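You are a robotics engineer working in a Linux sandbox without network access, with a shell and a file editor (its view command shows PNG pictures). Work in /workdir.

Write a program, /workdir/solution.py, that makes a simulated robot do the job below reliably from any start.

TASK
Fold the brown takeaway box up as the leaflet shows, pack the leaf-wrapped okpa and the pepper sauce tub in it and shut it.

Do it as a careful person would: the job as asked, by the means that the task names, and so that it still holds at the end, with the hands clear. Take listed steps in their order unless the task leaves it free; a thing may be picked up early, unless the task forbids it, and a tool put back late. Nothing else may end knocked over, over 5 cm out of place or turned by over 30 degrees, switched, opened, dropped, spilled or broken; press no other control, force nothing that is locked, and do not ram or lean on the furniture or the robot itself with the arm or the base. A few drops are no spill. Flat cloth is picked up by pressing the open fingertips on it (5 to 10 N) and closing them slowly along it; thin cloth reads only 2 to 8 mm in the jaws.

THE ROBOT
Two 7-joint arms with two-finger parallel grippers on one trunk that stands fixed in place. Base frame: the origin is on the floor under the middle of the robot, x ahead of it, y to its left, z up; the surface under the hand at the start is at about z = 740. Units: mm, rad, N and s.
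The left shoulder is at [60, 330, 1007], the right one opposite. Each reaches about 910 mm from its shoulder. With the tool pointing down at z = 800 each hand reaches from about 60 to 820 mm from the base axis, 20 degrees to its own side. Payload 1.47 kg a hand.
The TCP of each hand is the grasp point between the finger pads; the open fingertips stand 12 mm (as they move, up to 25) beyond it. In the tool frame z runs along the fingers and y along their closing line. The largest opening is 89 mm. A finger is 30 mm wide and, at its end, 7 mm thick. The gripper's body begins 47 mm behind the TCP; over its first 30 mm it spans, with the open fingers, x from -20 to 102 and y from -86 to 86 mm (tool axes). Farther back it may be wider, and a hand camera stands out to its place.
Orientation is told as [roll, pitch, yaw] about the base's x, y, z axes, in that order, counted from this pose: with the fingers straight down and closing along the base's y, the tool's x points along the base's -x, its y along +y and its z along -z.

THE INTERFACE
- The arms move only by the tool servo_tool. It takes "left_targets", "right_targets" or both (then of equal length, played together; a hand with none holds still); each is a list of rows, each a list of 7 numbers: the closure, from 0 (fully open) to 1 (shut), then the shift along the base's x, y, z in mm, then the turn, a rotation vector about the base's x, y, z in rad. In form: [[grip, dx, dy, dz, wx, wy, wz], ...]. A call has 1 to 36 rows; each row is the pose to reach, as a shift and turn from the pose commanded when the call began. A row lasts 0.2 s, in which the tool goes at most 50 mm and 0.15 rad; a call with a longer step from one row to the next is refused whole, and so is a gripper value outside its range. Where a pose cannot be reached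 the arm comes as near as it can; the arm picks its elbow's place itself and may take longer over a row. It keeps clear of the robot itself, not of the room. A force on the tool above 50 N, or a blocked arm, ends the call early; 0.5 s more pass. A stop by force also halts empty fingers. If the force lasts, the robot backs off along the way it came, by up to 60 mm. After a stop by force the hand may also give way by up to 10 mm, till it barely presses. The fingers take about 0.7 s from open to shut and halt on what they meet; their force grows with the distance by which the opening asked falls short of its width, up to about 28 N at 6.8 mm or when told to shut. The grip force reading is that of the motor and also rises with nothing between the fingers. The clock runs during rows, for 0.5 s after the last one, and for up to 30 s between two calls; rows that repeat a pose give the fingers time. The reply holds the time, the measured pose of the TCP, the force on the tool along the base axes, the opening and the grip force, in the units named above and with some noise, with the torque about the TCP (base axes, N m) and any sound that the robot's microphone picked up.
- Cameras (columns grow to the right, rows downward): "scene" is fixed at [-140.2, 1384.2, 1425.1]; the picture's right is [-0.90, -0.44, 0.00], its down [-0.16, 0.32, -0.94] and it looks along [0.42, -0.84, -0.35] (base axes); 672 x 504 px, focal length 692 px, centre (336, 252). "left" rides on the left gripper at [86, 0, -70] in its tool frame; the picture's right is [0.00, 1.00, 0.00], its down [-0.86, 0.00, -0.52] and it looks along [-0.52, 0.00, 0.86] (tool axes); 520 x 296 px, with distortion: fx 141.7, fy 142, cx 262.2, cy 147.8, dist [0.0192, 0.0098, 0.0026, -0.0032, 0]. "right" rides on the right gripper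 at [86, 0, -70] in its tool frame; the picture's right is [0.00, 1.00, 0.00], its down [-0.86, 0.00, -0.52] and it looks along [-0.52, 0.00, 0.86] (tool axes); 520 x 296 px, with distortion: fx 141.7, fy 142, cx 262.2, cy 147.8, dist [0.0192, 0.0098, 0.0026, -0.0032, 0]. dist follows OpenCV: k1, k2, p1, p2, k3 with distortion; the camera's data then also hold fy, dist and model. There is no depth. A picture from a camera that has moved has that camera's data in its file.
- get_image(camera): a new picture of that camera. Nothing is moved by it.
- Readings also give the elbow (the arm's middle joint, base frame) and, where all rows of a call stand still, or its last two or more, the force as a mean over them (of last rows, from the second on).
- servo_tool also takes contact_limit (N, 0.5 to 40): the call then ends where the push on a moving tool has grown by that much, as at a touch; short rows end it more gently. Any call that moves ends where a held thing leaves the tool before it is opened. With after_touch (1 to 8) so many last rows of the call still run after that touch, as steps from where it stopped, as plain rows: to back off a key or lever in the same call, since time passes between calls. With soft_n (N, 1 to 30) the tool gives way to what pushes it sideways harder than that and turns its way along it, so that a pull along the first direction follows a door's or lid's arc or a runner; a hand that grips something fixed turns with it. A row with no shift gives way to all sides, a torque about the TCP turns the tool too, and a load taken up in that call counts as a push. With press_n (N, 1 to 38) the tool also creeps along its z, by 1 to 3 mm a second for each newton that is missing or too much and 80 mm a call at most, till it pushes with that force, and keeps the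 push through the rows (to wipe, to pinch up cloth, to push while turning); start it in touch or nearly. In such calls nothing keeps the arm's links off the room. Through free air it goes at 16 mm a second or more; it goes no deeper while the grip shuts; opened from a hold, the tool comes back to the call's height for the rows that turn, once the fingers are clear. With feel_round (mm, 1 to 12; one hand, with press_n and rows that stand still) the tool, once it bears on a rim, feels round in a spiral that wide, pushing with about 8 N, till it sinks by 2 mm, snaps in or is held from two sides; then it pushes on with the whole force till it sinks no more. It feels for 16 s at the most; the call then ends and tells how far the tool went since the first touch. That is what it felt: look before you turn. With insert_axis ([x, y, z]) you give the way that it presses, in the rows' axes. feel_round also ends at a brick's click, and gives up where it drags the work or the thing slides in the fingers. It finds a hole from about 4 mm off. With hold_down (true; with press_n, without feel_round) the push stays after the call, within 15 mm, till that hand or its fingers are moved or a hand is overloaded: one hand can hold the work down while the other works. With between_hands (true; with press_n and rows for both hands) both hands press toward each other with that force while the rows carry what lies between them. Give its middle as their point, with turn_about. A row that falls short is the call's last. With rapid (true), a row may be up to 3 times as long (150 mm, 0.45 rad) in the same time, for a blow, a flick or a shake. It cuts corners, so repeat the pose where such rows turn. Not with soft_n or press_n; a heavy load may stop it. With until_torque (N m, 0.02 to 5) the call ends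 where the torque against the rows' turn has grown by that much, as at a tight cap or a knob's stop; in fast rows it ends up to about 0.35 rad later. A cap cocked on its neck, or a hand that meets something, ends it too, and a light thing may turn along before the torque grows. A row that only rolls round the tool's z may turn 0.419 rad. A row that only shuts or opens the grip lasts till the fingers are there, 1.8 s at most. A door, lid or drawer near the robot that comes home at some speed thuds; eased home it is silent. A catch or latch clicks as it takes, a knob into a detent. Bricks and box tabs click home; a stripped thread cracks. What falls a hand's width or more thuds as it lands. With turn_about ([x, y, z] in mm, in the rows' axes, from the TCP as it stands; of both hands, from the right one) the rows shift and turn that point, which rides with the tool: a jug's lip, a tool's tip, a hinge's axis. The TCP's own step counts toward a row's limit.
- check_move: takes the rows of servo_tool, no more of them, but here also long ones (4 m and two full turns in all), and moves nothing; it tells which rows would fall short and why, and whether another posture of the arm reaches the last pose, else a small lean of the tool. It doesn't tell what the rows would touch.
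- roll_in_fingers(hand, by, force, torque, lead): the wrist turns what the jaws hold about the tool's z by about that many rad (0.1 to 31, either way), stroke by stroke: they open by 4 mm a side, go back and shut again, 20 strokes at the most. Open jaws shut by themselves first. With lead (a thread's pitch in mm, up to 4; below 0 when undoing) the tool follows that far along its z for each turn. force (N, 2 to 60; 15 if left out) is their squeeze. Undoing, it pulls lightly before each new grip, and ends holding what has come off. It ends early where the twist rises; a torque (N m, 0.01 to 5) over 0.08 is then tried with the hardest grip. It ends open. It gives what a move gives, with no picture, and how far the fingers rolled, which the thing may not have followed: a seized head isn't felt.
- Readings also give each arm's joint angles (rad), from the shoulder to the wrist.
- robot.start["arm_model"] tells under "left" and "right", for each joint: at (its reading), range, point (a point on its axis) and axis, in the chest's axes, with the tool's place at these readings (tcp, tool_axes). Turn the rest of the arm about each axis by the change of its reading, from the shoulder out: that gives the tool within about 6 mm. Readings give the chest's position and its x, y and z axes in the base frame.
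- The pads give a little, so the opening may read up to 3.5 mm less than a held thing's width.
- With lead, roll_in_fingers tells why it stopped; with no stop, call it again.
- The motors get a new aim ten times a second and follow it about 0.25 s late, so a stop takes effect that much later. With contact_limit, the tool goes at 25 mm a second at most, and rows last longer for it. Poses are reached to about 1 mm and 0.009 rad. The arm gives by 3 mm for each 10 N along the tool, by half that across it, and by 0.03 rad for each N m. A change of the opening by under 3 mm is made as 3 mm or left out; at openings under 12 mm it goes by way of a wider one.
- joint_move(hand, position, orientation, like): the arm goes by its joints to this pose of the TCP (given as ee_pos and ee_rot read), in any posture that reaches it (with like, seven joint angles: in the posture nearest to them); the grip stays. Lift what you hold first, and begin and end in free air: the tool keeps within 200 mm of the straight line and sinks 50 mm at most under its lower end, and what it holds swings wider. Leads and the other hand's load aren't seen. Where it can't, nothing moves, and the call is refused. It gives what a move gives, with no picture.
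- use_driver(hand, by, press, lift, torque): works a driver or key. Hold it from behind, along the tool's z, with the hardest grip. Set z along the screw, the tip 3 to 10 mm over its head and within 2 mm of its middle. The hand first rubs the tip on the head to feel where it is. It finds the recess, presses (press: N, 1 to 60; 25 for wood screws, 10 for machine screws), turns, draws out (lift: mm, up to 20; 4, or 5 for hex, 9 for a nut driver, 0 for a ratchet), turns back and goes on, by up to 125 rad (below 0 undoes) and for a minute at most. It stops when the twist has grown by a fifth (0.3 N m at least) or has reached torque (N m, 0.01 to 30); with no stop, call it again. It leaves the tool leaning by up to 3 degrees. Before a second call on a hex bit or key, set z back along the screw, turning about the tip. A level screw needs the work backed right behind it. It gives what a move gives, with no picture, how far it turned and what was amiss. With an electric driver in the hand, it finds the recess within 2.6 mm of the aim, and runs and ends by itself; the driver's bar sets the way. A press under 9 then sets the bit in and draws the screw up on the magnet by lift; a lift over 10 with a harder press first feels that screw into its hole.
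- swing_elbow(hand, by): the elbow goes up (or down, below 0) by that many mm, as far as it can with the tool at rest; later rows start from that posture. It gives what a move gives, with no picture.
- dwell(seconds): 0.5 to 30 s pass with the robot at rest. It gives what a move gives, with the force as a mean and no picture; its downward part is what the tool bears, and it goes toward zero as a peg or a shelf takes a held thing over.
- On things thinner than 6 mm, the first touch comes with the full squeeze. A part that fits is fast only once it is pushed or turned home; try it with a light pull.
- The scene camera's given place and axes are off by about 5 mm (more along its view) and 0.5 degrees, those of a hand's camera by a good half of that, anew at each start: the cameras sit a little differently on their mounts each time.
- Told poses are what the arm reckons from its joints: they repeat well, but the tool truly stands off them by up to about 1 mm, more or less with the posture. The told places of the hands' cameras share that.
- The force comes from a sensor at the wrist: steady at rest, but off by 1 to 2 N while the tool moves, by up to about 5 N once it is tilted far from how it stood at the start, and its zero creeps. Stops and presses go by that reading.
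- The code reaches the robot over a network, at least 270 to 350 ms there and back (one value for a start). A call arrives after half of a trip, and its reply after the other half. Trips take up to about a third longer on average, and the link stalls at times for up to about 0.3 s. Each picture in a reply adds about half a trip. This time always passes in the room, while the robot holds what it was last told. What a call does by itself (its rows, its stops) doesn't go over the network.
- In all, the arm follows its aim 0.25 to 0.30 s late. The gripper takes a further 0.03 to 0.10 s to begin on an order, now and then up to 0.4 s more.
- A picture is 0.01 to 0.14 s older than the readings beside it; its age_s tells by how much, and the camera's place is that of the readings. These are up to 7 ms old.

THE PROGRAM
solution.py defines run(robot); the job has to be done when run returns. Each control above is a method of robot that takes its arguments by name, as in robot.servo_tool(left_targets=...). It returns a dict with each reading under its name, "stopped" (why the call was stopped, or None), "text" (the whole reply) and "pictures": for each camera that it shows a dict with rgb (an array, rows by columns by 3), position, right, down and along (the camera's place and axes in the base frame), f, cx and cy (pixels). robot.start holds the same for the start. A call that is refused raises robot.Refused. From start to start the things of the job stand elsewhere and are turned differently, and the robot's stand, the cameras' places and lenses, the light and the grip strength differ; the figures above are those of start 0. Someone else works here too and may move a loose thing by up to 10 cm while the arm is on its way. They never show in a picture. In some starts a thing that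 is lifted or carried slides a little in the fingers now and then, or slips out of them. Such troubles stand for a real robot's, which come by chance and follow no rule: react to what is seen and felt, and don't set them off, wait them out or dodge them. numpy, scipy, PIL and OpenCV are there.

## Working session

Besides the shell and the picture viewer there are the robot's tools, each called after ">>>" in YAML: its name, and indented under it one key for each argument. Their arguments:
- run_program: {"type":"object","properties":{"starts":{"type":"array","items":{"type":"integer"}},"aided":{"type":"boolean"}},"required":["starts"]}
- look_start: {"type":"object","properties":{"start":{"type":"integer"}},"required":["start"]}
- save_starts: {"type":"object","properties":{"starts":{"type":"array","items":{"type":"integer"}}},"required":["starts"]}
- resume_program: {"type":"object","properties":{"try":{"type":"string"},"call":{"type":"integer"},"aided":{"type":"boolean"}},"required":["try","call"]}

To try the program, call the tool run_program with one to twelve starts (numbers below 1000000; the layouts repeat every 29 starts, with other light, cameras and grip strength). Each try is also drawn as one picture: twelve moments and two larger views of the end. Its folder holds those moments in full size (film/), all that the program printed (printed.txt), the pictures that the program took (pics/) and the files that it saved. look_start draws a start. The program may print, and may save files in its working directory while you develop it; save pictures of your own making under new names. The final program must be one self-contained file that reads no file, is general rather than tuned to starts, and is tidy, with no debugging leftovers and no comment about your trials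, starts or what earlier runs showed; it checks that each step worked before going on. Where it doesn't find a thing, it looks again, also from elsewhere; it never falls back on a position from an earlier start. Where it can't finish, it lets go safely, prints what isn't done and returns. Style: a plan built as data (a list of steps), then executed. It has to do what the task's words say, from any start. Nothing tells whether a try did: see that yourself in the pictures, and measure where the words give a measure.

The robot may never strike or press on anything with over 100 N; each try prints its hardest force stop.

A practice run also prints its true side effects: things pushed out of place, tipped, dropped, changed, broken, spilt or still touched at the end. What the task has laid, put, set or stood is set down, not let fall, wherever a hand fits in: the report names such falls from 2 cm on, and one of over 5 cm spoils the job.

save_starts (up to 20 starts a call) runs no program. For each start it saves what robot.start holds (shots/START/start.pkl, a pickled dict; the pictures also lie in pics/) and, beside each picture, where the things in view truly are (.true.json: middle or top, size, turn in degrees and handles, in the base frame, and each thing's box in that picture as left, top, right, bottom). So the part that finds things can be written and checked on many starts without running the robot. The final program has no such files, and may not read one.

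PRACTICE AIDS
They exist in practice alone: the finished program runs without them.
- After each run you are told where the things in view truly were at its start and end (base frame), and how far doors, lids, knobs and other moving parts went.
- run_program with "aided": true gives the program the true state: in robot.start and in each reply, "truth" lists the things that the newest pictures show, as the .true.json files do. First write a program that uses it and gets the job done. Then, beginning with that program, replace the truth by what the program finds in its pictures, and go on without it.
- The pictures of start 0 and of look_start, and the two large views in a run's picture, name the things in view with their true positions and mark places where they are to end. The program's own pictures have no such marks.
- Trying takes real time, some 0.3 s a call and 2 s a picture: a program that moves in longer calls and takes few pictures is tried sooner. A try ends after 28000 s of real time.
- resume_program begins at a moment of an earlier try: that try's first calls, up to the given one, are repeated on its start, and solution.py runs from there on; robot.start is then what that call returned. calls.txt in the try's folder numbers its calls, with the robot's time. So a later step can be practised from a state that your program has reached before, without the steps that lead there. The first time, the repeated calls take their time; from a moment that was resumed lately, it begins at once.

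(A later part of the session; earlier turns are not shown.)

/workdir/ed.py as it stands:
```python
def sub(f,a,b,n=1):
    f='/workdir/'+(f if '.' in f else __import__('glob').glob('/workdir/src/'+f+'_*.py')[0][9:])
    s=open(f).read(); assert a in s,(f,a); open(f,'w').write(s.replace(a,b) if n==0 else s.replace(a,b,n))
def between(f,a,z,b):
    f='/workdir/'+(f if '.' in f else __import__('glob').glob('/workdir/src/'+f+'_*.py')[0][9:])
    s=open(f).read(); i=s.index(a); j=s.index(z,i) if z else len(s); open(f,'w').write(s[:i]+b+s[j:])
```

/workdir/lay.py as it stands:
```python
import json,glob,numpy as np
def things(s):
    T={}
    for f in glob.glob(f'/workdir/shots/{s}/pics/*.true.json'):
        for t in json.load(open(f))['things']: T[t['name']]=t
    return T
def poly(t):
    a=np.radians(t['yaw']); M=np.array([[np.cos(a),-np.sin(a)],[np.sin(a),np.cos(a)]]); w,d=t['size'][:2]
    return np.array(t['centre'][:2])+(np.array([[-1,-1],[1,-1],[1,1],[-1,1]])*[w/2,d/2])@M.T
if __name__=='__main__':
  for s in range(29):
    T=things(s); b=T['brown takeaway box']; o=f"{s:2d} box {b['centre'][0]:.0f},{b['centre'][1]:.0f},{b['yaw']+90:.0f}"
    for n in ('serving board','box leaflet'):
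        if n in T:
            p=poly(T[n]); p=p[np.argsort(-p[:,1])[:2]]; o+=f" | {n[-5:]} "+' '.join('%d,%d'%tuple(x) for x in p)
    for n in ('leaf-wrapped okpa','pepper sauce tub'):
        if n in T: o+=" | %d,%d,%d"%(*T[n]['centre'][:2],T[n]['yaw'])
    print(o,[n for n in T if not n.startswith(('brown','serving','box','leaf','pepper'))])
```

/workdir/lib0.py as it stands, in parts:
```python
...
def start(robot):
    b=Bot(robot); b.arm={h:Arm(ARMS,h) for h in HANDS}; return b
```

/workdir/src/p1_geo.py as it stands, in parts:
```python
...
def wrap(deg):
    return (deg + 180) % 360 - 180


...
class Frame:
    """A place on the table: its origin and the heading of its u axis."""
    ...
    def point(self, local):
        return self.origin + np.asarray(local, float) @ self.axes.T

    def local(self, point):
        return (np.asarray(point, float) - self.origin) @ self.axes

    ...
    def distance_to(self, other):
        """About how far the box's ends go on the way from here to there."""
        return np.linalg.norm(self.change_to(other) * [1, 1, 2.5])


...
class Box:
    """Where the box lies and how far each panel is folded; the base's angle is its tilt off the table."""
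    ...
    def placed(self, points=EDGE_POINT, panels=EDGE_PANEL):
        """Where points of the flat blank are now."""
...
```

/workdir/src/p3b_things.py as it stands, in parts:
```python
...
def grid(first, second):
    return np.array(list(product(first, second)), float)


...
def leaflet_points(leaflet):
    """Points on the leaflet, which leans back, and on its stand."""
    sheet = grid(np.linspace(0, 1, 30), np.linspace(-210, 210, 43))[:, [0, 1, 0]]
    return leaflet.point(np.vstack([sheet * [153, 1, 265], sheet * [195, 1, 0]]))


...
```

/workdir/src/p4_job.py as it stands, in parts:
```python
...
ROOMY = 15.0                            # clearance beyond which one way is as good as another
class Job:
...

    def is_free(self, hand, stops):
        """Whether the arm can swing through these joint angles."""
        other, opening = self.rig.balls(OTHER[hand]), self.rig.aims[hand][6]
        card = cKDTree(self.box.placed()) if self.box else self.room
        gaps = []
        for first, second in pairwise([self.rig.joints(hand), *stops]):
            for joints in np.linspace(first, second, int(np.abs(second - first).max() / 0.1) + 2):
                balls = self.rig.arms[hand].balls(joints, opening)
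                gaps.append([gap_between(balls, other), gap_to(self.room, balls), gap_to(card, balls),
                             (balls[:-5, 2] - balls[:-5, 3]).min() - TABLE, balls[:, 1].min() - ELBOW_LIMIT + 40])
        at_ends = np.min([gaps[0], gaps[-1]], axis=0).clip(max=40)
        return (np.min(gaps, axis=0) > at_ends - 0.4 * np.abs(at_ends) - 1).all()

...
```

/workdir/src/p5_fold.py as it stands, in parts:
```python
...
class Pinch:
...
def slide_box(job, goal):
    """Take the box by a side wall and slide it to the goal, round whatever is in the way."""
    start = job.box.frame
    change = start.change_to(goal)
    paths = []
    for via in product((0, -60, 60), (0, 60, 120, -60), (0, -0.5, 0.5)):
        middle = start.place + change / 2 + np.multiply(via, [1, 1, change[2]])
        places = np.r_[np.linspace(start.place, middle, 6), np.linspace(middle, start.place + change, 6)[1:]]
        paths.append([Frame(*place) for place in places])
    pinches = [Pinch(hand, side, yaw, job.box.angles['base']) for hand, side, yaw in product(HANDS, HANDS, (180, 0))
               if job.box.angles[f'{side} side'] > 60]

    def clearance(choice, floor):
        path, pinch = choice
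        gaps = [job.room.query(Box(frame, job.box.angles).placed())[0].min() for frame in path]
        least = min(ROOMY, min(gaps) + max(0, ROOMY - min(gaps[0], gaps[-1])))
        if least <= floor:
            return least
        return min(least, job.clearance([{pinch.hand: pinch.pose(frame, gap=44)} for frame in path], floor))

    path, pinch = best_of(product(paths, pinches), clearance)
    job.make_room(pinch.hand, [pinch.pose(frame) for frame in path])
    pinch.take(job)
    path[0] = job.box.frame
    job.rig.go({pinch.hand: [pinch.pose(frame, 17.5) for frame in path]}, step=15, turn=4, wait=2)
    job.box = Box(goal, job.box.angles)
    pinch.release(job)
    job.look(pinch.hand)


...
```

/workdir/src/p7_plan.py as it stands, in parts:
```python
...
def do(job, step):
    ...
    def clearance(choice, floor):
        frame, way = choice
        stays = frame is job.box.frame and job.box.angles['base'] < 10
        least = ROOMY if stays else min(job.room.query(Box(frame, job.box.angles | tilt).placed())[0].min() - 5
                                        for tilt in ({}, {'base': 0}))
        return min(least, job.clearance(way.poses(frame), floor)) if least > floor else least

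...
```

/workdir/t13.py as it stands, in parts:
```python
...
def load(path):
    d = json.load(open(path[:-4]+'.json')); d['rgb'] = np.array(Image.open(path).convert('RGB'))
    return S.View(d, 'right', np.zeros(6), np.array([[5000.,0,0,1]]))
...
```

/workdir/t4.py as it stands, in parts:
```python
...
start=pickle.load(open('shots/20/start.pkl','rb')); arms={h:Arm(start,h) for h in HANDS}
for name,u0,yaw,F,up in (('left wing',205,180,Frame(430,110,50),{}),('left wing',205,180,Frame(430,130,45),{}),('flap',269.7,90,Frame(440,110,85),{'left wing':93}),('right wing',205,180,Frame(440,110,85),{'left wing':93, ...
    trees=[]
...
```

```bash
cd /workdir && ./P 087_start209 235 280 140 | grep -v ' fit.*err [-0-9.,]* share [01.9]* doubt [0-9.]* $'; echo ....; ./P 087_start209 402 425 140
```

```text
236 J l:-1,97,138.6 g89
237 s l:-1,97,127.3 g44
   fit l err -1.8,0.8,-0.1 share 0.95 doubt 0.6 
239 s l:-2,93,17.6 g44
240 s l:-2,93,18.5 g3 F-0,1,3
241 s l:-6,93,18.8 g3 box=473,173,50,t1
242 s l:-6,93,19.7 g24
243 s l:-6,94,130.2 g24
245 J l:-23,100,120.0 g24
246 s l:-24,100,121.1 g44
248 s l:25,94,23.9 g44
249 s l:23,93,23.8 g3 box=471,174,49,t1
250 s l:26,93,58.1 g3 F-2,2,10 BW=8 box=519,227,50,t0
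251 D l:26,93,58.0 g3 F-0,1,10 r:-350,-202,289.2 g0
252 s l:21,93,54.4 g3 BW=6 box=495,200,50,t3
253 s l:21,93,54.1 g24 box=496,201,50,t0
254 s l:36,95,130.1 g24
255 J l:49,-0,157.7 g24
256 s l:49,1,169.1 g89
   fit l err -4.3,0.6,0.4 share 0.77 doubt 1.1 
== step 4 raise the back wall call 257 t=645
   chose [470. 170.  50.] TipTray{'hand': 'left', 'side': 'left', 'yaw': 0} room 15 1.4s
   chose via [481. 184.  50.] Pinch{'hand': 'left', 'side': 'left', 'yaw': 180} room 15 0.0s
258 J l:-5,97,138.9 g89
259 s l:-5,97,127.3 g44
   fit l err -1.4,2.0,-0.2 share 0.94 doubt 0.8 
261 s l:-0,94,17.2 g44
262 s l:-1,93,18.1 g3 F-0,0,2
263 s l:-0,93,18.1 g3 box=470,169,50,t1
264 s l:0,92,18.7 g24
265 s l:0,94,130.3 g24
   fit l err -0.1,2.4,-1.0 share 0.92 doubt 0.9 
267 J l:-23,99,120.1 g24
268 s l:-23,98,121.5 g44
   fit l err -0.8,1.0,-0.5 share 0.67 doubt 0.4 
   fit l err -0.8,1.0,-0.5 share 0.67 doubt 0.4 
   fit l err -0.8,1.0,-0.5 share 0.67 doubt 0.4 
270 s l:25,94,24.2 g44
271 s l:25,93,23.9 g3 F0,1,3 box=468,168,49,t1
272 s l:100,91,53.9 g3 F1,2,2 BW=90 LBE=90 box=467,170,50,t90
273 D l:98,91,53.9 g3 F1,1,2 r:-269,-211,289.2 g0
274 s l:56,93,54.7 g3 BW=46 LBE=86 box=468,170,49,t46
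275 s l:56,92,54.2 g24 BW=42 box=468,170,49,t42
276 s l:71,94,130.0 g24
277 J l:86,0,157.2 g24
278 s l:85,-1,170.3 g89
   fit l err -1.7,1.6,-0.2 share 1.0 doubt 1.0  B 42/42 BW 42/42
== step 5 fold the left wing call 279 t=711
   chose [370. 190.  20.] FoldFlap{'hand': 'left', 'yaw': 180, 'name': 'left wing'} room 15 2.3s
   chose via [418. 180.  34.] Pinch{'hand': 'left', 'side': 'left', 'yaw': 180} room 15 0.0s
280 J l:29,97,185.6 g89
....
403 J l:133,-0,360.2 g89
404 J l:25,98,182.5 g89
405 s l:25,98,170.9 g44
   fit l err -1.2,1.4,-0.2 share 1.0 doubt 0.7 
407 s l:25,94,61.1 g44
408 s l:26,92,61.1 g3 F1,1,2
409 s l:24,92,61.4 g3 box=479,171,74,t37
410 s l:24,92,62.1 g24
411 s l:25,94,130.3 g24
   fit l err -1.6,1.3,0.3 share 0.98 doubt 0.5 
413 J l:95,98,258.7 g24
414 J l:95,98,147.5 g24
415 s l:96,98,148.9 g44
   fit l err -0.8,1.5,0.4 share 0.97 doubt 0.5 
417 s l:49,94,50.3 g44
418 s l:49,93,51.2 g3 F1,1,3
419 s l:26,92,24.6 g3 F1,1,3 box=477,168,74,t1
420 s l:26,93,23.8 g24
421 s l:17,94,130.1 g24
422 J l:86,1,157.4 g24
423 s l:86,1,170.1 g89
   fit l err -1.5,1.5,-0.1 share 1.0 doubt 0.9  BW 37/38
== step 9 pack the okpa call 424 t=1068
   chose [420. 190.  85.] Pack{'hand': 'right', 'yaw': 90} room 15 0.6s
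   chose via [448. 179.  79.] Pinch{'hand': 'left', 'side': 'left', 'yaw': 180} room 15 0.0s
425 J l:-1,99,138.3 g89
```

```bash
cd /workdir && ls runs/087_start209/ | head -30 | tr '\n' ' '; ls runs/087_start209/pics | head -8; ls runs/087_start209/pics | wc -l; ls runs/087_start209/film; python3 - <<'E'
import pickle,glob
for k in ['0','4r','7','8','9','10']:
    s=pickle.load(open(f'runs/087_start209/state_{k}.pkl','rb')); print(k, s['T']['box leaflet'])
E
```

```text
calls.txt film film.png log.txt pics printed.txt solution.py state_0.pkl state_0r.pkl state_1.pkl state_10.pkl state_10r.pkl state_11.pkl state_2.pkl state_3.pkl state_4.pkl state_4r.pkl state_5.pkl state_6.pkl state_7.pkl state_8.pkl state_9.pkl state_end.pkl 000_left.json
000_left.png
000_right.json
000_right.png
000_scene.json
000_scene.png
002_right.json
002_right.png
190
00_0s.png
01_38s.png
02_92s.png
03_144s.png
04_211s.png
05_309s.png
06_494s.png
07_684s.png
08_848s.png
09_995s.png
10_1226s.png
11_1360s.png
0 {'name': 'box leaflet', 'centre': [716.0, -114.0, 873.0], 'size': [420.0, 193.0, 265.0], 'yaw': -93.0, 'tilt': 0, 'foot_top_z': [740.0, 1005.0]}
4r {'name': 'box leaflet', 'centre': [716.0, -114.0, 873.0], 'size': [420.0, 193.0, 265.0], 'yaw': -93.0, 'tilt': 0, 'foot_top_z': [740.0, 1005.0]}
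7 {'name': 'box leaflet', 'centre': [716.0, -114.0, 873.0], 'size': [420.0, 193.0, 265.0], 'yaw': -93.0, 'tilt': 0, 'foot_top_z': [740.0, 1005.0]}
8 {'name': 'box leaflet', 'centre': [716.0, -114.0, 873.0], 'size': [420.0, 193.0, 265.0], 'yaw': -93.0, 'tilt': 0, 'foot_top_z': [740.0, 1005.0]}
9 {'name': 'box leaflet', 'centre': [726.0, -117.0, 873.0], 'size': [420.0, 193.0, 265.0], 'yaw': -95.0, 'tilt': 0, 'foot_top_z': [740.0, 1005.0]}
10 {'name': 'box leaflet', 'centre': [726.0, -117.0, 873.0], 'size': [420.0, 193.0, 265.0], 'yaw': -95.0, 'tilt': 0, 'foot_top_z': [740.0, 1005.0]}
```

View /workdir/runs/087_start209/film.png

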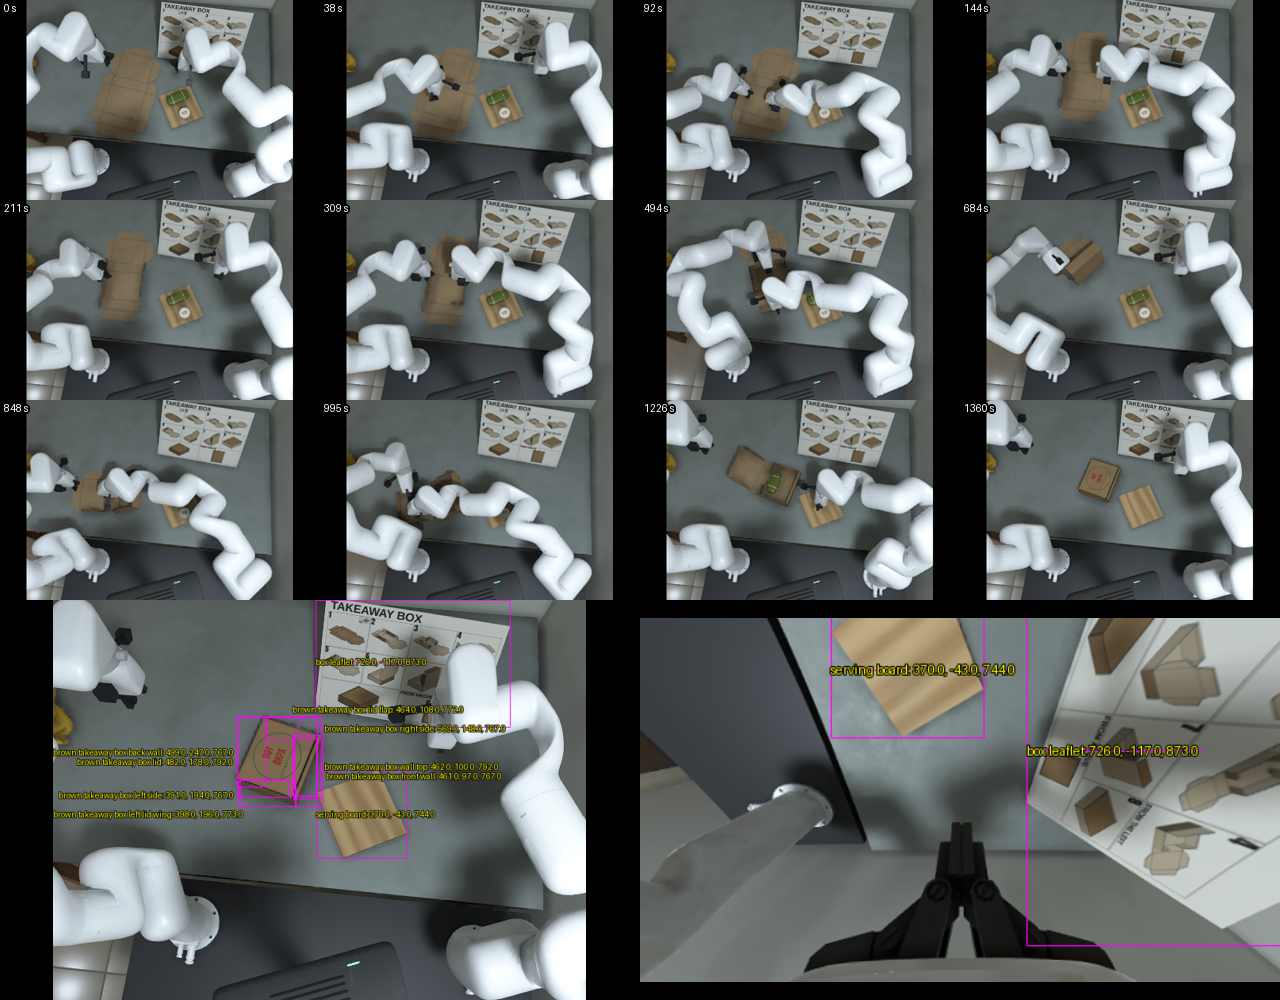

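```bash
cd /workdir && python3 - <<'E'
import cv2,glob,numpy as np
fs=sorted(glob.glob('runs/087_start209/film/*.png')); ims=[cv2.imread(f,0).astype(np.float32) for f in fs]; H,W=ims[0].shape; print(H,W)
x0,x1,y0,y1=int(.52*W),int(.62*W),int(.01*H),int(.09*H)
t=ims[0][y0:y1,x0:x1]
for f,im in zip(fs,ims):
    r=cv2.matchTemplate(im,t,cv2.TM_CCOEFF_NORMED); k=np.unravel_index(r.argmax(),r.shape); print(f[-12:],k[1]-x0,k[0]-y0,round(float(r.max()),2))
E
./P 087_start209 394 403 140; grep -E '^(39[5-9]|40[0-9]|41[0-9]|42[0-4]) J' runs/087_start209/log.txt | cut -c1-120
```

```text
400 640
lm/00_0s.png 0 0 1.0
m/01_38s.png 0 0 0.94
m/02_92s.png 0 0 0.94
/03_144s.png 3 -4 0.65
/04_211s.png 3 -4 0.65
/05_309s.png 3 -4 0.65
/06_494s.png 3 -4 0.66
/07_684s.png 3 -4 0.65
/08_848s.png 3 -4 0.65
/09_995s.png 3 -4 0.65
10_1226s.png 3 -4 0.65
11_1360s.png 3 -4 0.59
394 s l:204,-37,24.2 g44 F1,-1,3 RLW=161
395 D l:204,-36,24.1 g44 F2,-1,3 r:200,44,3.1 g0 F-3,2,29
396 s l:204,-72,36.9 g44 F2,-0,1 RLW=97
397 s l:203,-79,128.7 g44
398 s r:180,47,102.0 g0 box=379,187,104,t37
399 J r:-363,18,290.1 g0
400 J l:132,-1,158.4 g44
401 s l:133,-1,170.8 g89
   fit l err -1.3,1.9,-0.3 share 0.96 doubt 1.2  RW 99/97
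== step 8 set the tray down call 402 t=1010
   chose [480. 170.  75.] TipTray{'hand': 'left', 'side': 'left', 'yaw': 0} room 15 2.2s
   chose via [429. 178.  89.] Pinch{'hand': 'left', 'side': 'left', 'yaw': 0} room 15 0.1s
403 J l:133,-0,360.2 g89
399 J r:-363,18,290.1 g0 j[ 0.3 -0.2  0.1  2.   0.   1.3 -1.2]
400 J l:132,-1,158.4 g44 j[-2.3  0.8  2.4  2.7 -0.6  1.2  2.3]
403 J l:133,-0,360.2 g89 j[ 0.7 -0.7 -0.4  2.2 -0.3  1.7  2.2]
404 J l:25,98,182.5 g89 j[ 1.3 -0.9 -0.6  2.7 -0.5  1.2 -0.3]
413 J l:95,98,258.7 g24 j[-2.1  0.6  2.2  2.2 -0.1  1.3 -1.7]
414 J l:95,98,147.5 g24 j[-2.   0.6  1.9  2.5 -0.1  1.  -1.8]
422 J l:86,1,157.4 g24 j[-1.4  0.4  1.7  2.2 -0.5  1.1  1.9]
```

```bash
cd /workdir && cat mock.py | head -90; cat mock_extra.py
```

```text
import pickle,sys,glob,time,os
from lay import things
G={}; exec(''.join(open(f).read() for f in sorted(glob.glob('src/p*.py'))),G); globals().update({k:v for k,v in G.items() if not k.startswith('__')})
NOM={'side':87,'ear':87,'inner wall':22,'wing':92,'flap':72,'back wall':46}
class Mock:
    class Refused(Exception): pass
    def __init__(s,start):
        s.start=start; s.r={k:v for k,v in start.items() if k.startswith(('left_','right_'))}; s.arms={h:Arm(start,h) for h in HANDS}; s.worst=[99,99]; s.job=None; s.nj=0; s.elb={}; s.k=-1; s.lim=set()
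    def put(s,h,tcp,axes,j=None):
        s.r[h+'_ee_pos']=tcp; s.r[h+'_ee_rot']=Rotation.from_matrix(axes@FINGERS_DOWN).as_euler('xyz')
        if j is None:
            a=s.arms[h]; j=np.array(s.r[h+'_joint angles'],float)
            for _ in range(60):
                p,R,P,A=a.chain(j); e=np.r_[(tcp-p)/200,Rotation.from_matrix(axes@R.T).as_rotvec()]
                if np.abs(e).max()<2e-3: break
                J=np.vstack([np.cross(A,p-P).T/200,A.T]); d=J.T@np.linalg.solve(J@J.T+1e-4*np.eye(6),e); j=j+d*min(1,0.08/np.abs(d).max())
            else: j=None
            if j is not None and a.spare_turn(j)<0: s.lim.add('%s%d@%d'%(h[0],np.argmin(np.minimum(j-a.low,a.high-j))+1,s.k))
        if h=='right' and j is not None:
            for q in np.linspace(np.array(s.r[h+'_joint angles']),j,1 if s.servo else 8)[::-1] if not s.servo else [j]:
                y=s.arms[h].chain(q)[2][3,1]; s.elb[s.k]=min(s.elb.get(s.k,0),y)
        if j is None: print('   NOIK',h,s.job.box.frame.local(tcp).round()); return
        if abs(j[6]-s.r[h+'_joint angles'][6])>3 and s.servo: print('   J7 WRAP',h)
        s.r[h+'_joint angles']=j
        B=[s.arms[k].balls(np.array(s.r[k+'_joint angles']),s.r[k+'_finger_gap']) for k in HANDS]
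        s.worst=np.minimum(s.worst,[gap_between(*B),min(gap_to(s.job.room,b) for b in B)])
    def reply(s): return {**s.r,'stopped':None,'text':'heard: click, click'}
    def dwell(s,seconds): return s.reply()
    def joint_move(s,hand,position,orientation,like):
        s.nj+=1; s.servo=False; s.put(hand,np.array(position),Rotation.from_euler('xyz',orientation).as_matrix()@FINGERS_DOWN,np.array(like)); return s.reply()
    def servo_tool(s,**kw):
        s.servo=True
        for h in HANDS:
            rows=kw.get(h+'_targets')
            if not rows: continue
            assert len(rows)<=36; R=np.array([[0]*7]+rows); assert np.linalg.norm(np.diff(R[:,1:4],axis=0),axis=1).max()<=50,'step'
            Q=Rotation.from_rotvec(R[:,4:]); assert (Q[1:]*Q[:-1].inv()).magnitude().max()<=0.15,'turn'
            p=np.array(s.r[h+'_ee_pos']); A=Rotation.from_euler('xyz',s.r[h+'_ee_rot']).as_matrix()@FINGERS_DOWN
            for r in rows[::-1][::5][::-1]:
                s.r[h+'_finger_gap']=max(3,(1-r[0])*89)+2*(45<(1-r[0])*89<49.5 and s.k in (9,10)); s.r[h+'_finger_force']=9.5*(45<(1-r[0])*89<49.5 and s.k in (9,10)); s.put(h,p+r[1:4],Rotation.from_rotvec(r[4:]).as_matrix()@A)
            s.r[h+'_ft_force']=-np.array(kw.get('insert_axis',[0,0,0]))*kw.get('press_n',0)
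        return s.reply()
class MJob(Job):
    def view(s,hand): return None
    def fit(s,views,unknown=(),**k):
        s.box=s.box.with_angles({n:v for n in unknown for k,v in NOM.items() if n.endswith(k)})
    def survey(s):
        s.surveyed=True
        s.overview(); t=T['brown takeaway box']; s.box=Box(Frame(*t['centre'][:2],t['yaw']+90))
        V=[View(start['pictures'][h],h,np.zeros(6),np.array([[0,0,0,1.]])) for h in HANDS]
        t=T.get('serving board'); s.board=Frame(*t['centre'][:2],t['yaw']) if t else Frame(460,-220,10)
        t=T.get('box leaflet'); lf=find_leaflet(V)
        if t: lf=Frame(*Frame(*t['centre'][:2],t['yaw']+90).point([-96.5,0,0])[:2],t['yaw']+90)
        s.leaflet=cKDTree(leaflet_points(lf)); s.room=cKDTree(np.vstack([board_points(s.board),s.leaflet.data,cloth_points(V)]))
        for hand in ('right','left'):
            n=len(list(islice(s.views_from(hand, SIGN[hand] * np.array([0, 90, 180, 270, 45, 135]), 20, 130),3))); assert n==3,n
exec(open('mock_extra.py').read()) if os.path.exists('mock_extra.py') else None
bo=G['best_of']
def best_of(choices,clearance):
    c=bo(choices,clearance); r=clearance(c,-99)
    if isinstance(c,np.ndarray): out.append('g%d'%r*int(r<14))
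    elif isinstance(c[0],Frame): out.append('%d,%d,%d'%tuple(c[0].place)+(' %s>%s y%d h%d/%d'%(c[1].hand[0],c[1].name[0],c[1].yaw,c[1].hold[2],np.hypot(*c[1].hold[3])) if isinstance(c[1],FoldFlap) and 'side' in c[1].name else '')+(' r%d'%r if r<14 else ''))
    elif isinstance(c[0],list): out.append('<%s%s%s>'%(c[1].hand[0],c[1].side[0],' r%d'%r if r<14 else ''))
    return c
G['best_of']=best_of
for s in (map(int,sys.argv[1:]) if len(sys.argv)>1 else range(29)):
    start=pickle.load(open(f'shots/{s}/start.pkl','rb')); T=things(s); out=[]; t0=time.time()
    m=Mock(start); job=m.job=MJob(m)
    try:
        job.survey()
        for m.k,step in enumerate(PLAN):
            for _ in range(2):
                if not is_done(job,step): do(job,step)
            assert is_done(job,step),step.title
            out.append('|')
        m.k=12; finish(job)
    except Failed as e: out.append('FAILED %s'%e)
    print(s,*out,'worst',np.round(m.worst),'J',m.nj,'ELB',*['%d:%d'%(k,y) for k,y in m.elb.items() if y<-372],*sorted(m.lim),'%.0fs'%(time.time()-t0),flush=True)
if os.environ.get('V'):
    _tr=MJob.travel
    def travel(s,hand,pose):
        try: _tr(s,hand,pose)
        except Failed:
            print('travel',hand,s.box.frame.local(s.rig.pose(hand)[:3]).round(),'->',s.box.frame.local(pose[:3]).round(),pose[3:].round(),s.rig.arms[hand].solve(pose),s.rig.holding); raise
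    MJob.travel=travel

def _ff(food):
    t=T.get('leaf-wrapped okpa' if food.name=='okpa' else 'pepper sauce tub')
    return Frame(*t['centre'][:2],t['yaw']) if t else job.board
Food.find=property(lambda food: lambda *a: _ff(food))
def _cp(s,food): next(s.views_from('right',(0,-90,90,180))); s.packed[food.name]=30
MJob.check_packed=_cp
```

```bash
cd /workdir && python3 - <<'E'
from ed import *
sub('mock.py',"""    elif isinstance(c[0],list): out.append(""","""    elif isinstance(c[0],list):
        P=np.array([f.place for f in c[0]]); P[:,2]=np.degrees(np.unwrap(np.radians(P[:,2]))); F=[Frame(*p) for a,b in zip(P,P[1:]) for p in np.linspace(a,b,6)]
        g=[(job.leaflet.query(Box(f,job.box.angles).placed())[0].min(), job.room.query(Box(f,job.box.angles).placed())[0].min() if min(F[0].distance_to(f),F[-1].distance_to(f))>25 else 99) for f in F]
        SL.append(np.min(g,axis=0)); out.append(""")
sub('mock.py',"T=things(s); out=[];","T=things(s); out=[]; SL=[];")
sub('mock.py',"'J',m.nj,","'slide',np.min(SL,axis=0).round(),'J',m.nj,")
E
./M 2>&1 | sed -E 's/ELB.* ([0-9]+s)/\1/' | cut -c1-70 > a.txt
python3 - <<'E'
from ed import *
between('p5',"""        gaps = [job.room.query(Box(frame, job.box.angles).placed())[0].min() for frame in path]""","""        if least <= floor:
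            return least
        return min(least, job.clearance([{pinch""","""        gaps = np.array([job.gap_round(Box(frame, job.box.angles)) for frame in path])
        near_ends = [[max(0, 1 - end.distance_to(frame) / 50) for end in (start, goal)] for frame in path]
        least = min(ROOMY, (gaps + np.max(near_ends * np.maximum(ROOMY - gaps[[0, -1]], 0), axis=1)).min())
""")
sub('p5',"""    def clearance(choice, floor):
        path, pinch = choice
""","""    def clearance(choice, floor):
        \"\"\"Room that is lacking at an end of the path is no fault near that end.\"\"\"
        path, pinch = choice
""")
sub('p5',"np.r_[np.linspace(start.place, middle, 6), np.linspace(middle, start.place + change, 6)[1:]]","np.r_[np.linspace(start.place, middle, 8), np.linspace(middle, start.place + change, 8)[1:]]")
sub('p4','''    def is_free(self, hand, stops):''','''    def gap_round(self, box):
        return self.room.query(box.placed())[0].min()

    def is_free(self, hand, stops):''')
sub('p7',"""        least = ROOMY if stays else min(job.room.query(Box(frame, job.box.angles | tilt).placed())[0].min() - 5
                                        for tilt in ({}, {'base': 0}))
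""","""        boxes = [Box(frame, job.box.angles | tilt) for tilt in ({}, {'base': 0})]
        least = ROOMY if stays else min(map(job.gap_round, boxes)) - 5
""")
E
./M 2>&1 | sed -E 's/ELB.* ([0-9]+s)/\1/' | cut -c1-70 > b.txt; paste a.txt b.txt
```

```text
0 worst [16. 56.] slide [105. 38.] J 35 2s	0 worst [16. 56.] slide [105. 37.] J 35 2s
1 worst [16. 99.] slide [36. 42.] J 37 2s	1 worst [16. 99.] slide [36. 42.] J 37 2s
2 worst [16. 71.] slide [83. 70.] J 35 2s	2 worst [16. 71.] slide [83. 69.] J 35 2s
3 worst [16. 74.] slide [96. 20.] J 35 2s	3 worst [16. 74.] slide [96. 20.] J 35 2s
4 worst [16. 99.] slide [104. 93.] J 36 2s	4 worst [16. 99.] slide [104. 91.] J 36 2s
5 worst [16. 69.] slide [24. 51.] J 35 2s	5 worst [16. 69.] slide [24. 49.] J 35 2s
6 worst [16. 15.] slide [20. 21.] J 37 5s	6 worst [16. 15.] slide [20. 21.] J 37 5s
7 worst [16. 50.] slide [22. 24.] J 37 7s	7 worst [16. 50.] slide [22. 24.] J 37 7s
8 worst [16. 99.] slide [146. 99.] J 35 2s	8 worst [16. 99.] slide [146. 99.] J 35 2s
9 worst [16. 26.] slide [61. 65.] J 35 2s	9 worst [16. 26.] slide [61. 65.] J 35 2s
10 worst [16. 80.] slide [ 8. 33.] J 35 2s	10 worst [16. 80.] slide [ 8. 33.] J 35 2s
11 worst [16. 17.] slide [57. 32.] J 36 2s	11 worst [16. 17.] slide [57. 32.] J 36 2s
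12 worst [16. 94.] slide [112. 99.] J 36 2s	12 worst [16. 94.] slide [112. 99.] J 36 2s
13 worst [16. 99.] slide [63. 99.] J 35 2s	13 worst [16. 99.] slide [63. 99.] J 35 2s
14 worst [16. 32.] slide [19. 24.] J 36 2s	14 worst [16. 32.] slide [19. 24.] J 36 2s
15 worst [16. 71.] slide [96. 88.] J 35 2s	15 worst [16. 71.] slide [96. 88.] J 35 2s
16 worst [16. 99.] slide [76. 26.] J 37 2s	16 worst [16. 99.] slide [76. 26.] J 37 2s
17 worst [16. 99.] slide [78. 99.] J 35 2s	17 worst [16. 99.] slide [78. 99.] J 35 2s
18 worst [16. 99.] slide [86. 93.] J 35 2s	18 worst [16. 99.] slide [86. 92.] J 35 2s
19 worst [16. 61.] slide [25. 44.] J 35 2s	19 worst [16. 61.] slide [25. 42.] J 35 2s
20 worst [16. 24.] slide [42. 79.] J 38 2s	20 worst [16. 24.] slide [42. 79.] J 38 2s
21 worst [16. 99.] slide [132. 70.] J 35 2s	21 worst [16. 99.] slide [132. 69.] J 35 2s
22 worst [16. 81.] slide [60. 59.] J 35 2s	22 worst [16. 81.] slide [60. 59.] J 35 2s
23 worst [16. 41.] slide [63. 78.] J 33 1s	23 worst [16. 41.] slide [63. 78.] J 33 1s
24 worst [16. 68.] slide [59. 54.] J 36 2s	24 worst [16. 68.] slide [59. 54.] J 36 2s
25 worst [16. 35.] slide [15. 32.] J 37 2s	25 worst [16. 35.] slide [15. 33.] J 37 2s
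26 worst [16. 57.] slide [ 3. 38.] J 35 2s	26 worst [16. 57.] slide [ 3. 37.] J 35 2s
27 worst [16. 71.] slide [74. 53.] J 36 2s	27 worst [16. 71.] slide [74. 50.] J 36 2s
28 worst [16. 99.] slide [97. 99.] J 35 2s	28 worst [16. 99.] slide [97. 99.] J 35 2s
```

```bash
cd /workdir && cat > t15.py <<'E'
import pickle,glob,sys
G={}; exec(''.join(open(f).read() for f in sorted(glob.glob('src/p*.py'))),G); globals().update({k:v for k,v in G.items() if not k.startswith('__')})
for r in sys.argv[1:]:
  for d in sorted(glob.glob(f'runs/{r}_*')):
    try: s=pickle.load(open(d+'/state_0.pkl','rb'))
    except Exception: continue
    t=s['T'].get('box leaflet'); L=s['room'][361:361+2580]
    T=Frame(*Frame(*t['centre'][:2],t['yaw']+90).point([-96.5,0,0])[:2],t['yaw']+90)
    a,b=T.local(L[0]),T.local(L[42]); tb=s['T']['serving board']
    print(d[5:],int(d.split('start')[1])%29,'ends',a[:2].round(),b[:2].round(),'board',(s['board'][:2]-tb['centre'][:2]).round(), round(wrap(4*(s['board'][2]-tb['yaw']))/4))
E
python3 t15.py 087 072 071 068
```

```text
087_start200 26 ends [   0. -211.] [  0. 209.] board [0. 0.] 1
087_start201 27 ends [ -7. -77.] [ 15. 343.] board [ 1. -2.] 0
087_start202 28 ends [   2. -165.] [ 10. 255.] board [7. 3.] -1
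087_start203 0 ends [   3. -187.] [  3. 233.] board [ 0. -1.] 1
087_start204 1 ends [   0. -210.] [  7. 210.] board [-2.  2.] 0
087_start205 2 ends [   4. -210.] [  4. 210.] board [-1.  2.] 0
087_start206 3 ends [   2. -205.] [  2. 215.] board [ 1. -2.] 1
087_start207 4 ends [  -5. -104.] [ 25. 315.] board [-1.  1.] 1
087_start208 5 ends [  -7. -210.] [  8. 210.] board [1. 9.] 0
087_start209 6 ends [   1. -229.] [  1. 191.] board [2. 3.] 0
087_start210 7 ends [   5. -208.] [ -2. 212.] board [3. 3.] -1
087_start211 8 ends [   1. -218.] [  8. 202.] board [-4. -1.] -2
072_start127 11 ends [  -1. -215.] [ -1. 205.] board [2. 0.] -2
072_start134 18 ends [  -6. -138.] [ 16. 282.] board [1. 0.] -1
072_start146 1 ends [  -2. -213.] [ 12. 206.] board [-2.  2.] 0
072_start151 6 ends [   1. -217.] [  1. 203.] board [-2. -1.] 0
072_start156 11 ends [  -5. -215.] [  2. 205.] board [2. 0.] -2
072_start159 14 ends [  -1. -215.] [  6. 205.] board [1. 0.] 6Traceback (most recent call last):
  File "/workdir/t15.py", line 8, in <module>
    T=Frame(*Frame(*t['centre'][:2],t['yaw']+90).point([-96.5,0,0])[:2],t['yaw']+90)
                    ~^^^^^^^^^^
TypeError: 'NoneType' object is not subscriptable
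```

```bash
cd /workdir && python3 - <<'E'
from ed import *
sub('p3b','''    """Points on the leaflet, which leans back, and on its stand."""
    sheet = grid(np.linspace(0, 1, 30), np.linspace(-210, 210, 43))''','''    """Points on the leaflet, which leans back, and on its stand. They reach beyond its ends, which show poorly."""
    sheet = grid(np.linspace(0, 1, 30), np.linspace(-230, 230, 43))''')
sub('t15.py',"t=s['T'].get('box leaflet');","t=s['T'].get('box leaflet')\n    if not t: continue\n   ")
E
./M > /dev/null 2>&1; cat m1.txt m2.txt | sed -E 's/450,215,0//g; s/485,205,10//g; s/430,110,50//g; s/440,110,85//g; s/<ll>//g; s/ +/ /g; s/ y180//g; s/ h180\/22//g; s/ h-90\/22//; s/(\| )+/| /g; s/ELB.* ([0-9]+s)/\1/' | grep -E ' r-?[0-9]|FAIL|NOIK|^(6|7|11|14|25|10|26) ' | cut -c1-250;  python3 t15.py 072 071 068 | awk '{print $2,$0}' | sed -E 's/board.*//' | cut -c1-70 | sort -n | awk '{$1="";print}'
```

```text
0 492,151,9 l>l r>r | FAILED the finger is not on the inner wall worst [16. 56.] slide [87. 37.] J 35 2s
1 605,177,121 r>l h90/10 r>r | FAILED the finger is not on the inner wall worst [16. 99.] slide [26. 42.] J 37 2s
2 504,182,25 l>l r>r | FAILED the finger is not on the inner wall worst [16. 67.] slide [63. 69.] J 35 2s
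3 533,140,40 l>l h90/10 r>r | FAILED the finger is not on the inner wall worst [16. 74.] slide [80. 20.] J 35 2s
4 435,120,60 r>r h0/22 l>l h90/22 <lr> | FAILED the finger is not on the inner wall worst [16. 99.] slide [87. 91.] J 36 2s
5 537,27,-2 l>l r>r | FAILED the finger is not on the inner wall worst [16. 54.] slide [ 4. 29.] J 35 2s
6 364,241,-9 l>l 450,255,10 r>r | 410,235,10 | 470,235,10 | 485,225,20 FAILED the finger is not on the inner wall worst [16. 19.] slide [ 0. 11.] J 37 6s
7 480,283,80 l>r h-90/23 450,235,20 l>l h90/22 <lr> | 390,215,20 | 490,255,10 | 485,225,20 FAILED the finger is not on the inner wall worst [16. 45.] slide [23. 23.] J 36 9s
8 487,133,31 l>l r>r | FAILED the finger is not on the inner wall worst [16. 99.] slide [130. 99.] J 35 2s
9 428,228,33 l>l r>r | 430,215,0 | FAILED the finger is not on the inner wall worst [16. 25.] slide [41. 65.] J 37 2s
10 539,119,-1 l>l r>r | FAILED the finger is not on the inner wall worst [16. 67.] slide [ 1. 17.] J 35 2s
11 401,245,-4 l>l 401,245,-4 r>r h-90/23 | 390,255,10 | 485,245,20 FAILED the finger is not on the inner wall worst [16. 20.] slide [37. 32.] J 37 3s
12 466,180,18 l>l 466,180,18 r>r | FAILED the finger is not on the inner wall worst [16. 94.] slide [94. 99.] J 36 2s
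13 441,136,-11 l>l r>r | FAILED the finger is not on the inner wall worst [16. 99.] slide [43. 80.] J 35 2s
14 521,270,-6 l>l 450,215,10 r>r | 430,215,10 | 470,235,10 | 485,205,20 FAILED the finger is not on the inner wall worst [16. 38.] slide [ 3. 19.] J 37 3s
15 471,168,-19 l>l r>r | FAILED the finger is not on the inner wall worst [16. 71.] slide [76. 88.] J 35 2s
16 406,77,85 r>r h0/22 l>l h90/22 <lr> | FAILED the finger is not on the inner wall worst [16. 99.] slide [63. 26.] J 37 2s
17 471,73,9 l>l r>r | FAILED the finger is not on the inner wall worst [16. 99.] slide [59. 83.] J 35 2s
18 515,93,20 l>l r>r | FAILED the finger is not on the inner wall worst [16. 99.] slide [66. 83.] J 35 2s
19 362,29,-5 l>l r>r | FAILED the finger is not on the inner wall worst [16. 61.] slide [ 7. 31.] J 35 2s
20 411,222,31 r>r l>l h90/22 <lr> | 430,215,10 | FAILED the finger is not on the inner wall worst [16. 25.] slide [22. 59.] J 38 2s
21 535,137,13 l>l r>r | FAILED the finger is not on the inner wall worst [16. 99.] slide [113. 69.] J 35 2s
22 507,116,-18 l>l r>r | FAILED the finger is not on the inner wall worst [16. 81.] slide [55. 59.] J 35 2s
23 443,226,-15 l>l 443,226,-15 r>r | 443,226,-15 | 443,226,-15 | FAILED the finger is not on the inner wall worst [16. 41.] slide [43. 60.] J 33 1s
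24 379,38,1 l>l r>r | FAILED the finger is not on the inner wall worst [16. 68.] slide [43. 54.] J 36 2s
25 392,147,3 l>l r>r | 410,235,10 | FAILED the finger is not on the inner wall worst [16. 30.] slide [ 1. 18.] J 37 3s
26 415,167,-11 l>l r>r | FAILED the finger is not on the inner wall worst [16. 38.] slide [ 1. 14.] J 35 2s
27 439,40,12 l>l r>r | FAILED the finger is not on the inner wall worst [16. 71.] slide [54. 50.] J 36 2s
28 430,87,-2 l>l r>r | FAILED the finger is not on the inner wall worst [16. 96.] slide [77. 99.] J 35 2s
 071_start116 0 ends [ 7. -203.] [ 0. 217.]
 072_start146 1 ends [ -2. -213.] [ 12. 206.]
 068_start2 2 ends [ 4. -209.] [ 4. 211.]
 068_start3 3 ends [ 3. -209.] [ 3. 211.]
 071_start120 4 ends [ 9. -210.] [ 9. 210.]
 068_start5 5 ends [ -7. -214.] [ 8. 206.]
 068_start6 6 ends [ -3. -217.] [ -3. 203.]
 072_start151 6 ends [ 1. -217.] [ 1. 203.]
 071_start123 7 ends [ -1. -213.] [ -1. 207.]
 068_start8 8 ends [ 0. -214.] [ 0. 206.]
 068_start9 9 ends [ 8. -215.] [ 1. 205.]
 071_start126 10 ends [ -4. -218.] [ -4. 202.]
 071_start127 11 ends [ -5. -219.] [ 2. 201.]
 072_start127 11 ends [ -1. -215.] [ -1. 205.]
 072_start156 11 ends [ -5. -215.] [ 2. 205.]
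 068_start12 12 ends [ 10. -206.] [ 10. 214.]
 068_start13 13 ends [ 5. -217.] [ 5. 203.]
 071_start130 14 ends [ -7. -226.] [ -0. 194.]
 072_start159 14 ends [ -1. -215.] [ 6. 205.]
 068_start15 15 ends [ -0. -209.] [ -0. 211.]
 068_start17 17 ends [ -1. -217.] [ 6. 203.]
 071_start134 18 ends [ -7. -142.] [ 15. 278.]
 072_start134 18 ends [ -6. -138.] [ 16. 282.]
 071_start135 19 ends [ 1. -210.] [ 1. 210.]
 071_start136 20 ends [ -6. -208.] [ 9. 212.]
 071_start137 21 ends [ 1. -206.] [ 1. 214.]
 071_start139 23 ends [ -3. -211.] [ 4. 209.]
 072_start169 24 ends [ 3. -212.] [ 3. 208.]
 072_start170 25 ends [ -8. -214.] [ -1. 205.]
 072_start171 26 ends [ 0. -211.] [ 0. 209.]
 072_start172 27 ends [ -6. -60.] [ 16. 359.]
 072_start173 28 ends [ -3. -168.] [ 5. 252.]
```

```bash
cd /workdir && python3 - <<'E'
from ed import *
sub('mock.py',"*kw.get('press_n',0)\n","*kw.get('press_n',0)+4*Z*(kw.get('contact_limit')==20)\n")
sub('mock.py',"job.leaflet.query(Box(f","job.true.query(Box(f")
sub('mock.py',"s.leaflet=cKDTree(leaflet_points(lf));","s.true=cKDTree(lf.point(lf.local(leaflet_points(lf))*[1,210/230,1])); lf=Frame(*lf.point([0,float(os.environ.get('DY',0)),0])[:2],lf.heading); s.leaflet=cKDTree(leaflet_points(lf));")
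E
cat > M <<'E'
#!/bin/bash
cd /workdir; (timeout 570 python3 mock.py $(seq 0 2 28) > m1.txt 2>&1 & timeout 570 python3 mock.py $(seq 1 2 28) > m2.txt 2>&1; wait)
cat m1.txt m2.txt | sort -n | sed -E 's/450,215,0//g; s/485,205,10//g; s/430,110,50//g; s/440,110,85//g; s/<ll>//g; s/ +/ /g; s/ y180//g; s/ h180\/22//g; s/ h-90\/22//; s/(\| )+/| /g; s/ELB( -1:-[0-9]+)?//; s/^([0-9]+) [-0-9,]+ /\1 /; s/l>l r>r //'
E
./M | cut -c1-230
```

```text
 ~~~~~~~^^^^^^^^^^
 ~~~~~~~^^^^^^^^^^
 assert is_done(job,step),step.title
 assert is_done(job,step),step.title
 File "/workdir/mock.py", line 77, in <module>
 File "/workdir/mock.py", line 77, in <module>
AssertionError: shut the lid
AssertionError: shut the lid
Traceback (most recent call last):
Traceback (most recent call last):
```

```bash
cd /workdir && sed -i "s/for k,v in NOM.items() if n.endswith(k)})/for k,v in NOM.items() if n.endswith(k) and 'lid' not in unknown})/" mock.py && ./M | cut -c1-230
```

```text
0 | 430,130,50 | 430,130,50 | worst [ 16. -13.] slide [105. 37.] J 68  11:-378 12:-378 4s
1 r>l h90/10 r>r | worst [ 16. -12.] slide [36. 42.] J 70  11:-379 12:-379 5s
2 | worst [ 16. -12.] slide [83. 45.] J 68  9:-372 11:-378 12:-378 4s
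3 l>l h90/10 r>r | worst [ 16. -13.] slide [96. 20.] J 68  9:-378 11:-378 12:-378 4s
4 r>r h0/22 l>l h90/22 <lr> | worst [ 16. -13.] slide [104. 91.] J 69  11:-378 12:-378 4s
5 | worst [ 16. -14.] slide [24. 29.] J 68  11:-378 12:-378 4s
6 l>l 450,255,10 r>r | 410,235,10 | 470,235,10 | 485,225,20 | 450,170,60 | 370,190,30 | 400,190,95 | 420,190,115 | 440,170,75 | 440,170,75 | 440,170,75 | 440,170,75 | worst [ 16. -13.] slide [20. 11.] J 74  11:-384 12:-384 20s
7 l>r h-90/23 450,235,20 l>l h90/22 <lr> | 390,215,20 | 490,255,10 | 485,225,20 | worst [ 16. -13.] slide [33. 16.] J 69  11:-379 12:-379 11s
8 | worst [ 16. -13.] slide [146. 99.] J 68  11:-378 12:-378 4s
9 | 430,215,0 | 410,130,50 | 410,130,50 | worst [ 16. -13.] slide [61. 34.] J 70  11:-379 12:-379 4s
10 | worst [ 16. -13.] slide [ 8. 17.] J 68  11:-378 12:-378 4s
11 l>l 401,245,-4 r>r h-90/23 | 390,255,10 | 485,245,20 | 430,150,40 | 430,150,40 | 460,150,115 | 460,150,115 | 480,150,95 | 480,150,95 | 480,150,95 | 440,170,75 | worst [ 16. -13.] slide [40. 27.] J 81  11:-384 12:-384 11s
12 l>l 466,180,18 r>r | worst [ 16. -13.] slide [112. 81.] J 69  11:-378 12:-378 4s
13 | worst [ 16. -13.] slide [63. 80.] J 68  11:-379 12:-379 4s
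14 l>l 450,215,10 r>r | 430,215,10 | 470,235,10 | 485,205,20 | 430,150,50 | 430,150,50 | 440,130,85 | worst [ 16. -13.] slide [23. 19.] J 74  5s
15 | worst [ 16. -13.] slide [96. 88.] J 68  11:-378 12:-378 4s
16 r>r h0/22 l>l h90/22 <lr> | worst [ 16. -14.] slide [76. 26.] J 70  11:-378 12:-378 5s
17 | worst [ 16. -13.] slide [78. 83.] J 68  11:-379 12:-379 4s
18 | worst [ 16. -13.] slide [86. 83.] J 68  11:-378 12:-378 4s
19 | worst [ 16. -14.] slide [25. 31.] J 68  11:-378 12:-378 4s
20 r>r l>l h90/22 <lr> | 430,215,10 | worst [ 16. -13.] slide [42. 55.] J 71  11:-378 12:-378 4s
21 | worst [ 16. -13.] slide [132. 69.] J 68  11:-378 12:-378 3s
22 | worst [ 16. -13.] slide [60. 59.] J 68  11:-379 12:-379 4s
23 l>l 443,226,-15 r>r | 443,226,-15 | 443,226,-15 | 390,150,50 | 390,150,50 | 440,150,85 | 420,150,95 | 420,150,95 | 420,150,95 | 420,150,95 | 420,150,95 | worst [ 16. -13.] slide [63. 26.] J 66  5s
24 | worst [ 16. -13.] slide [59. 54.] J 69  0:-375 11:-378 12:-378 4s
25 | 410,235,10 | 410,130,50 | 410,130,50 | 440,130,85 | 440,130,85 | 440,130,85 | 440,130,85 | 440,130,85 | 440,130,85 | worst [ 16. -14.] slide [15. 18.] J 71  5s
26 | worst [ 16. -13.] slide [ 3. 14.] J 68  11:-378 12:-378 4s
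27 | worst [ 16. -13.] slide [74. 50.] J 69  11:-378 12:-378 4s
28 | worst [ 16. -14.] slide [97. 99.] J 68  11:-378 12:-378 3s
```

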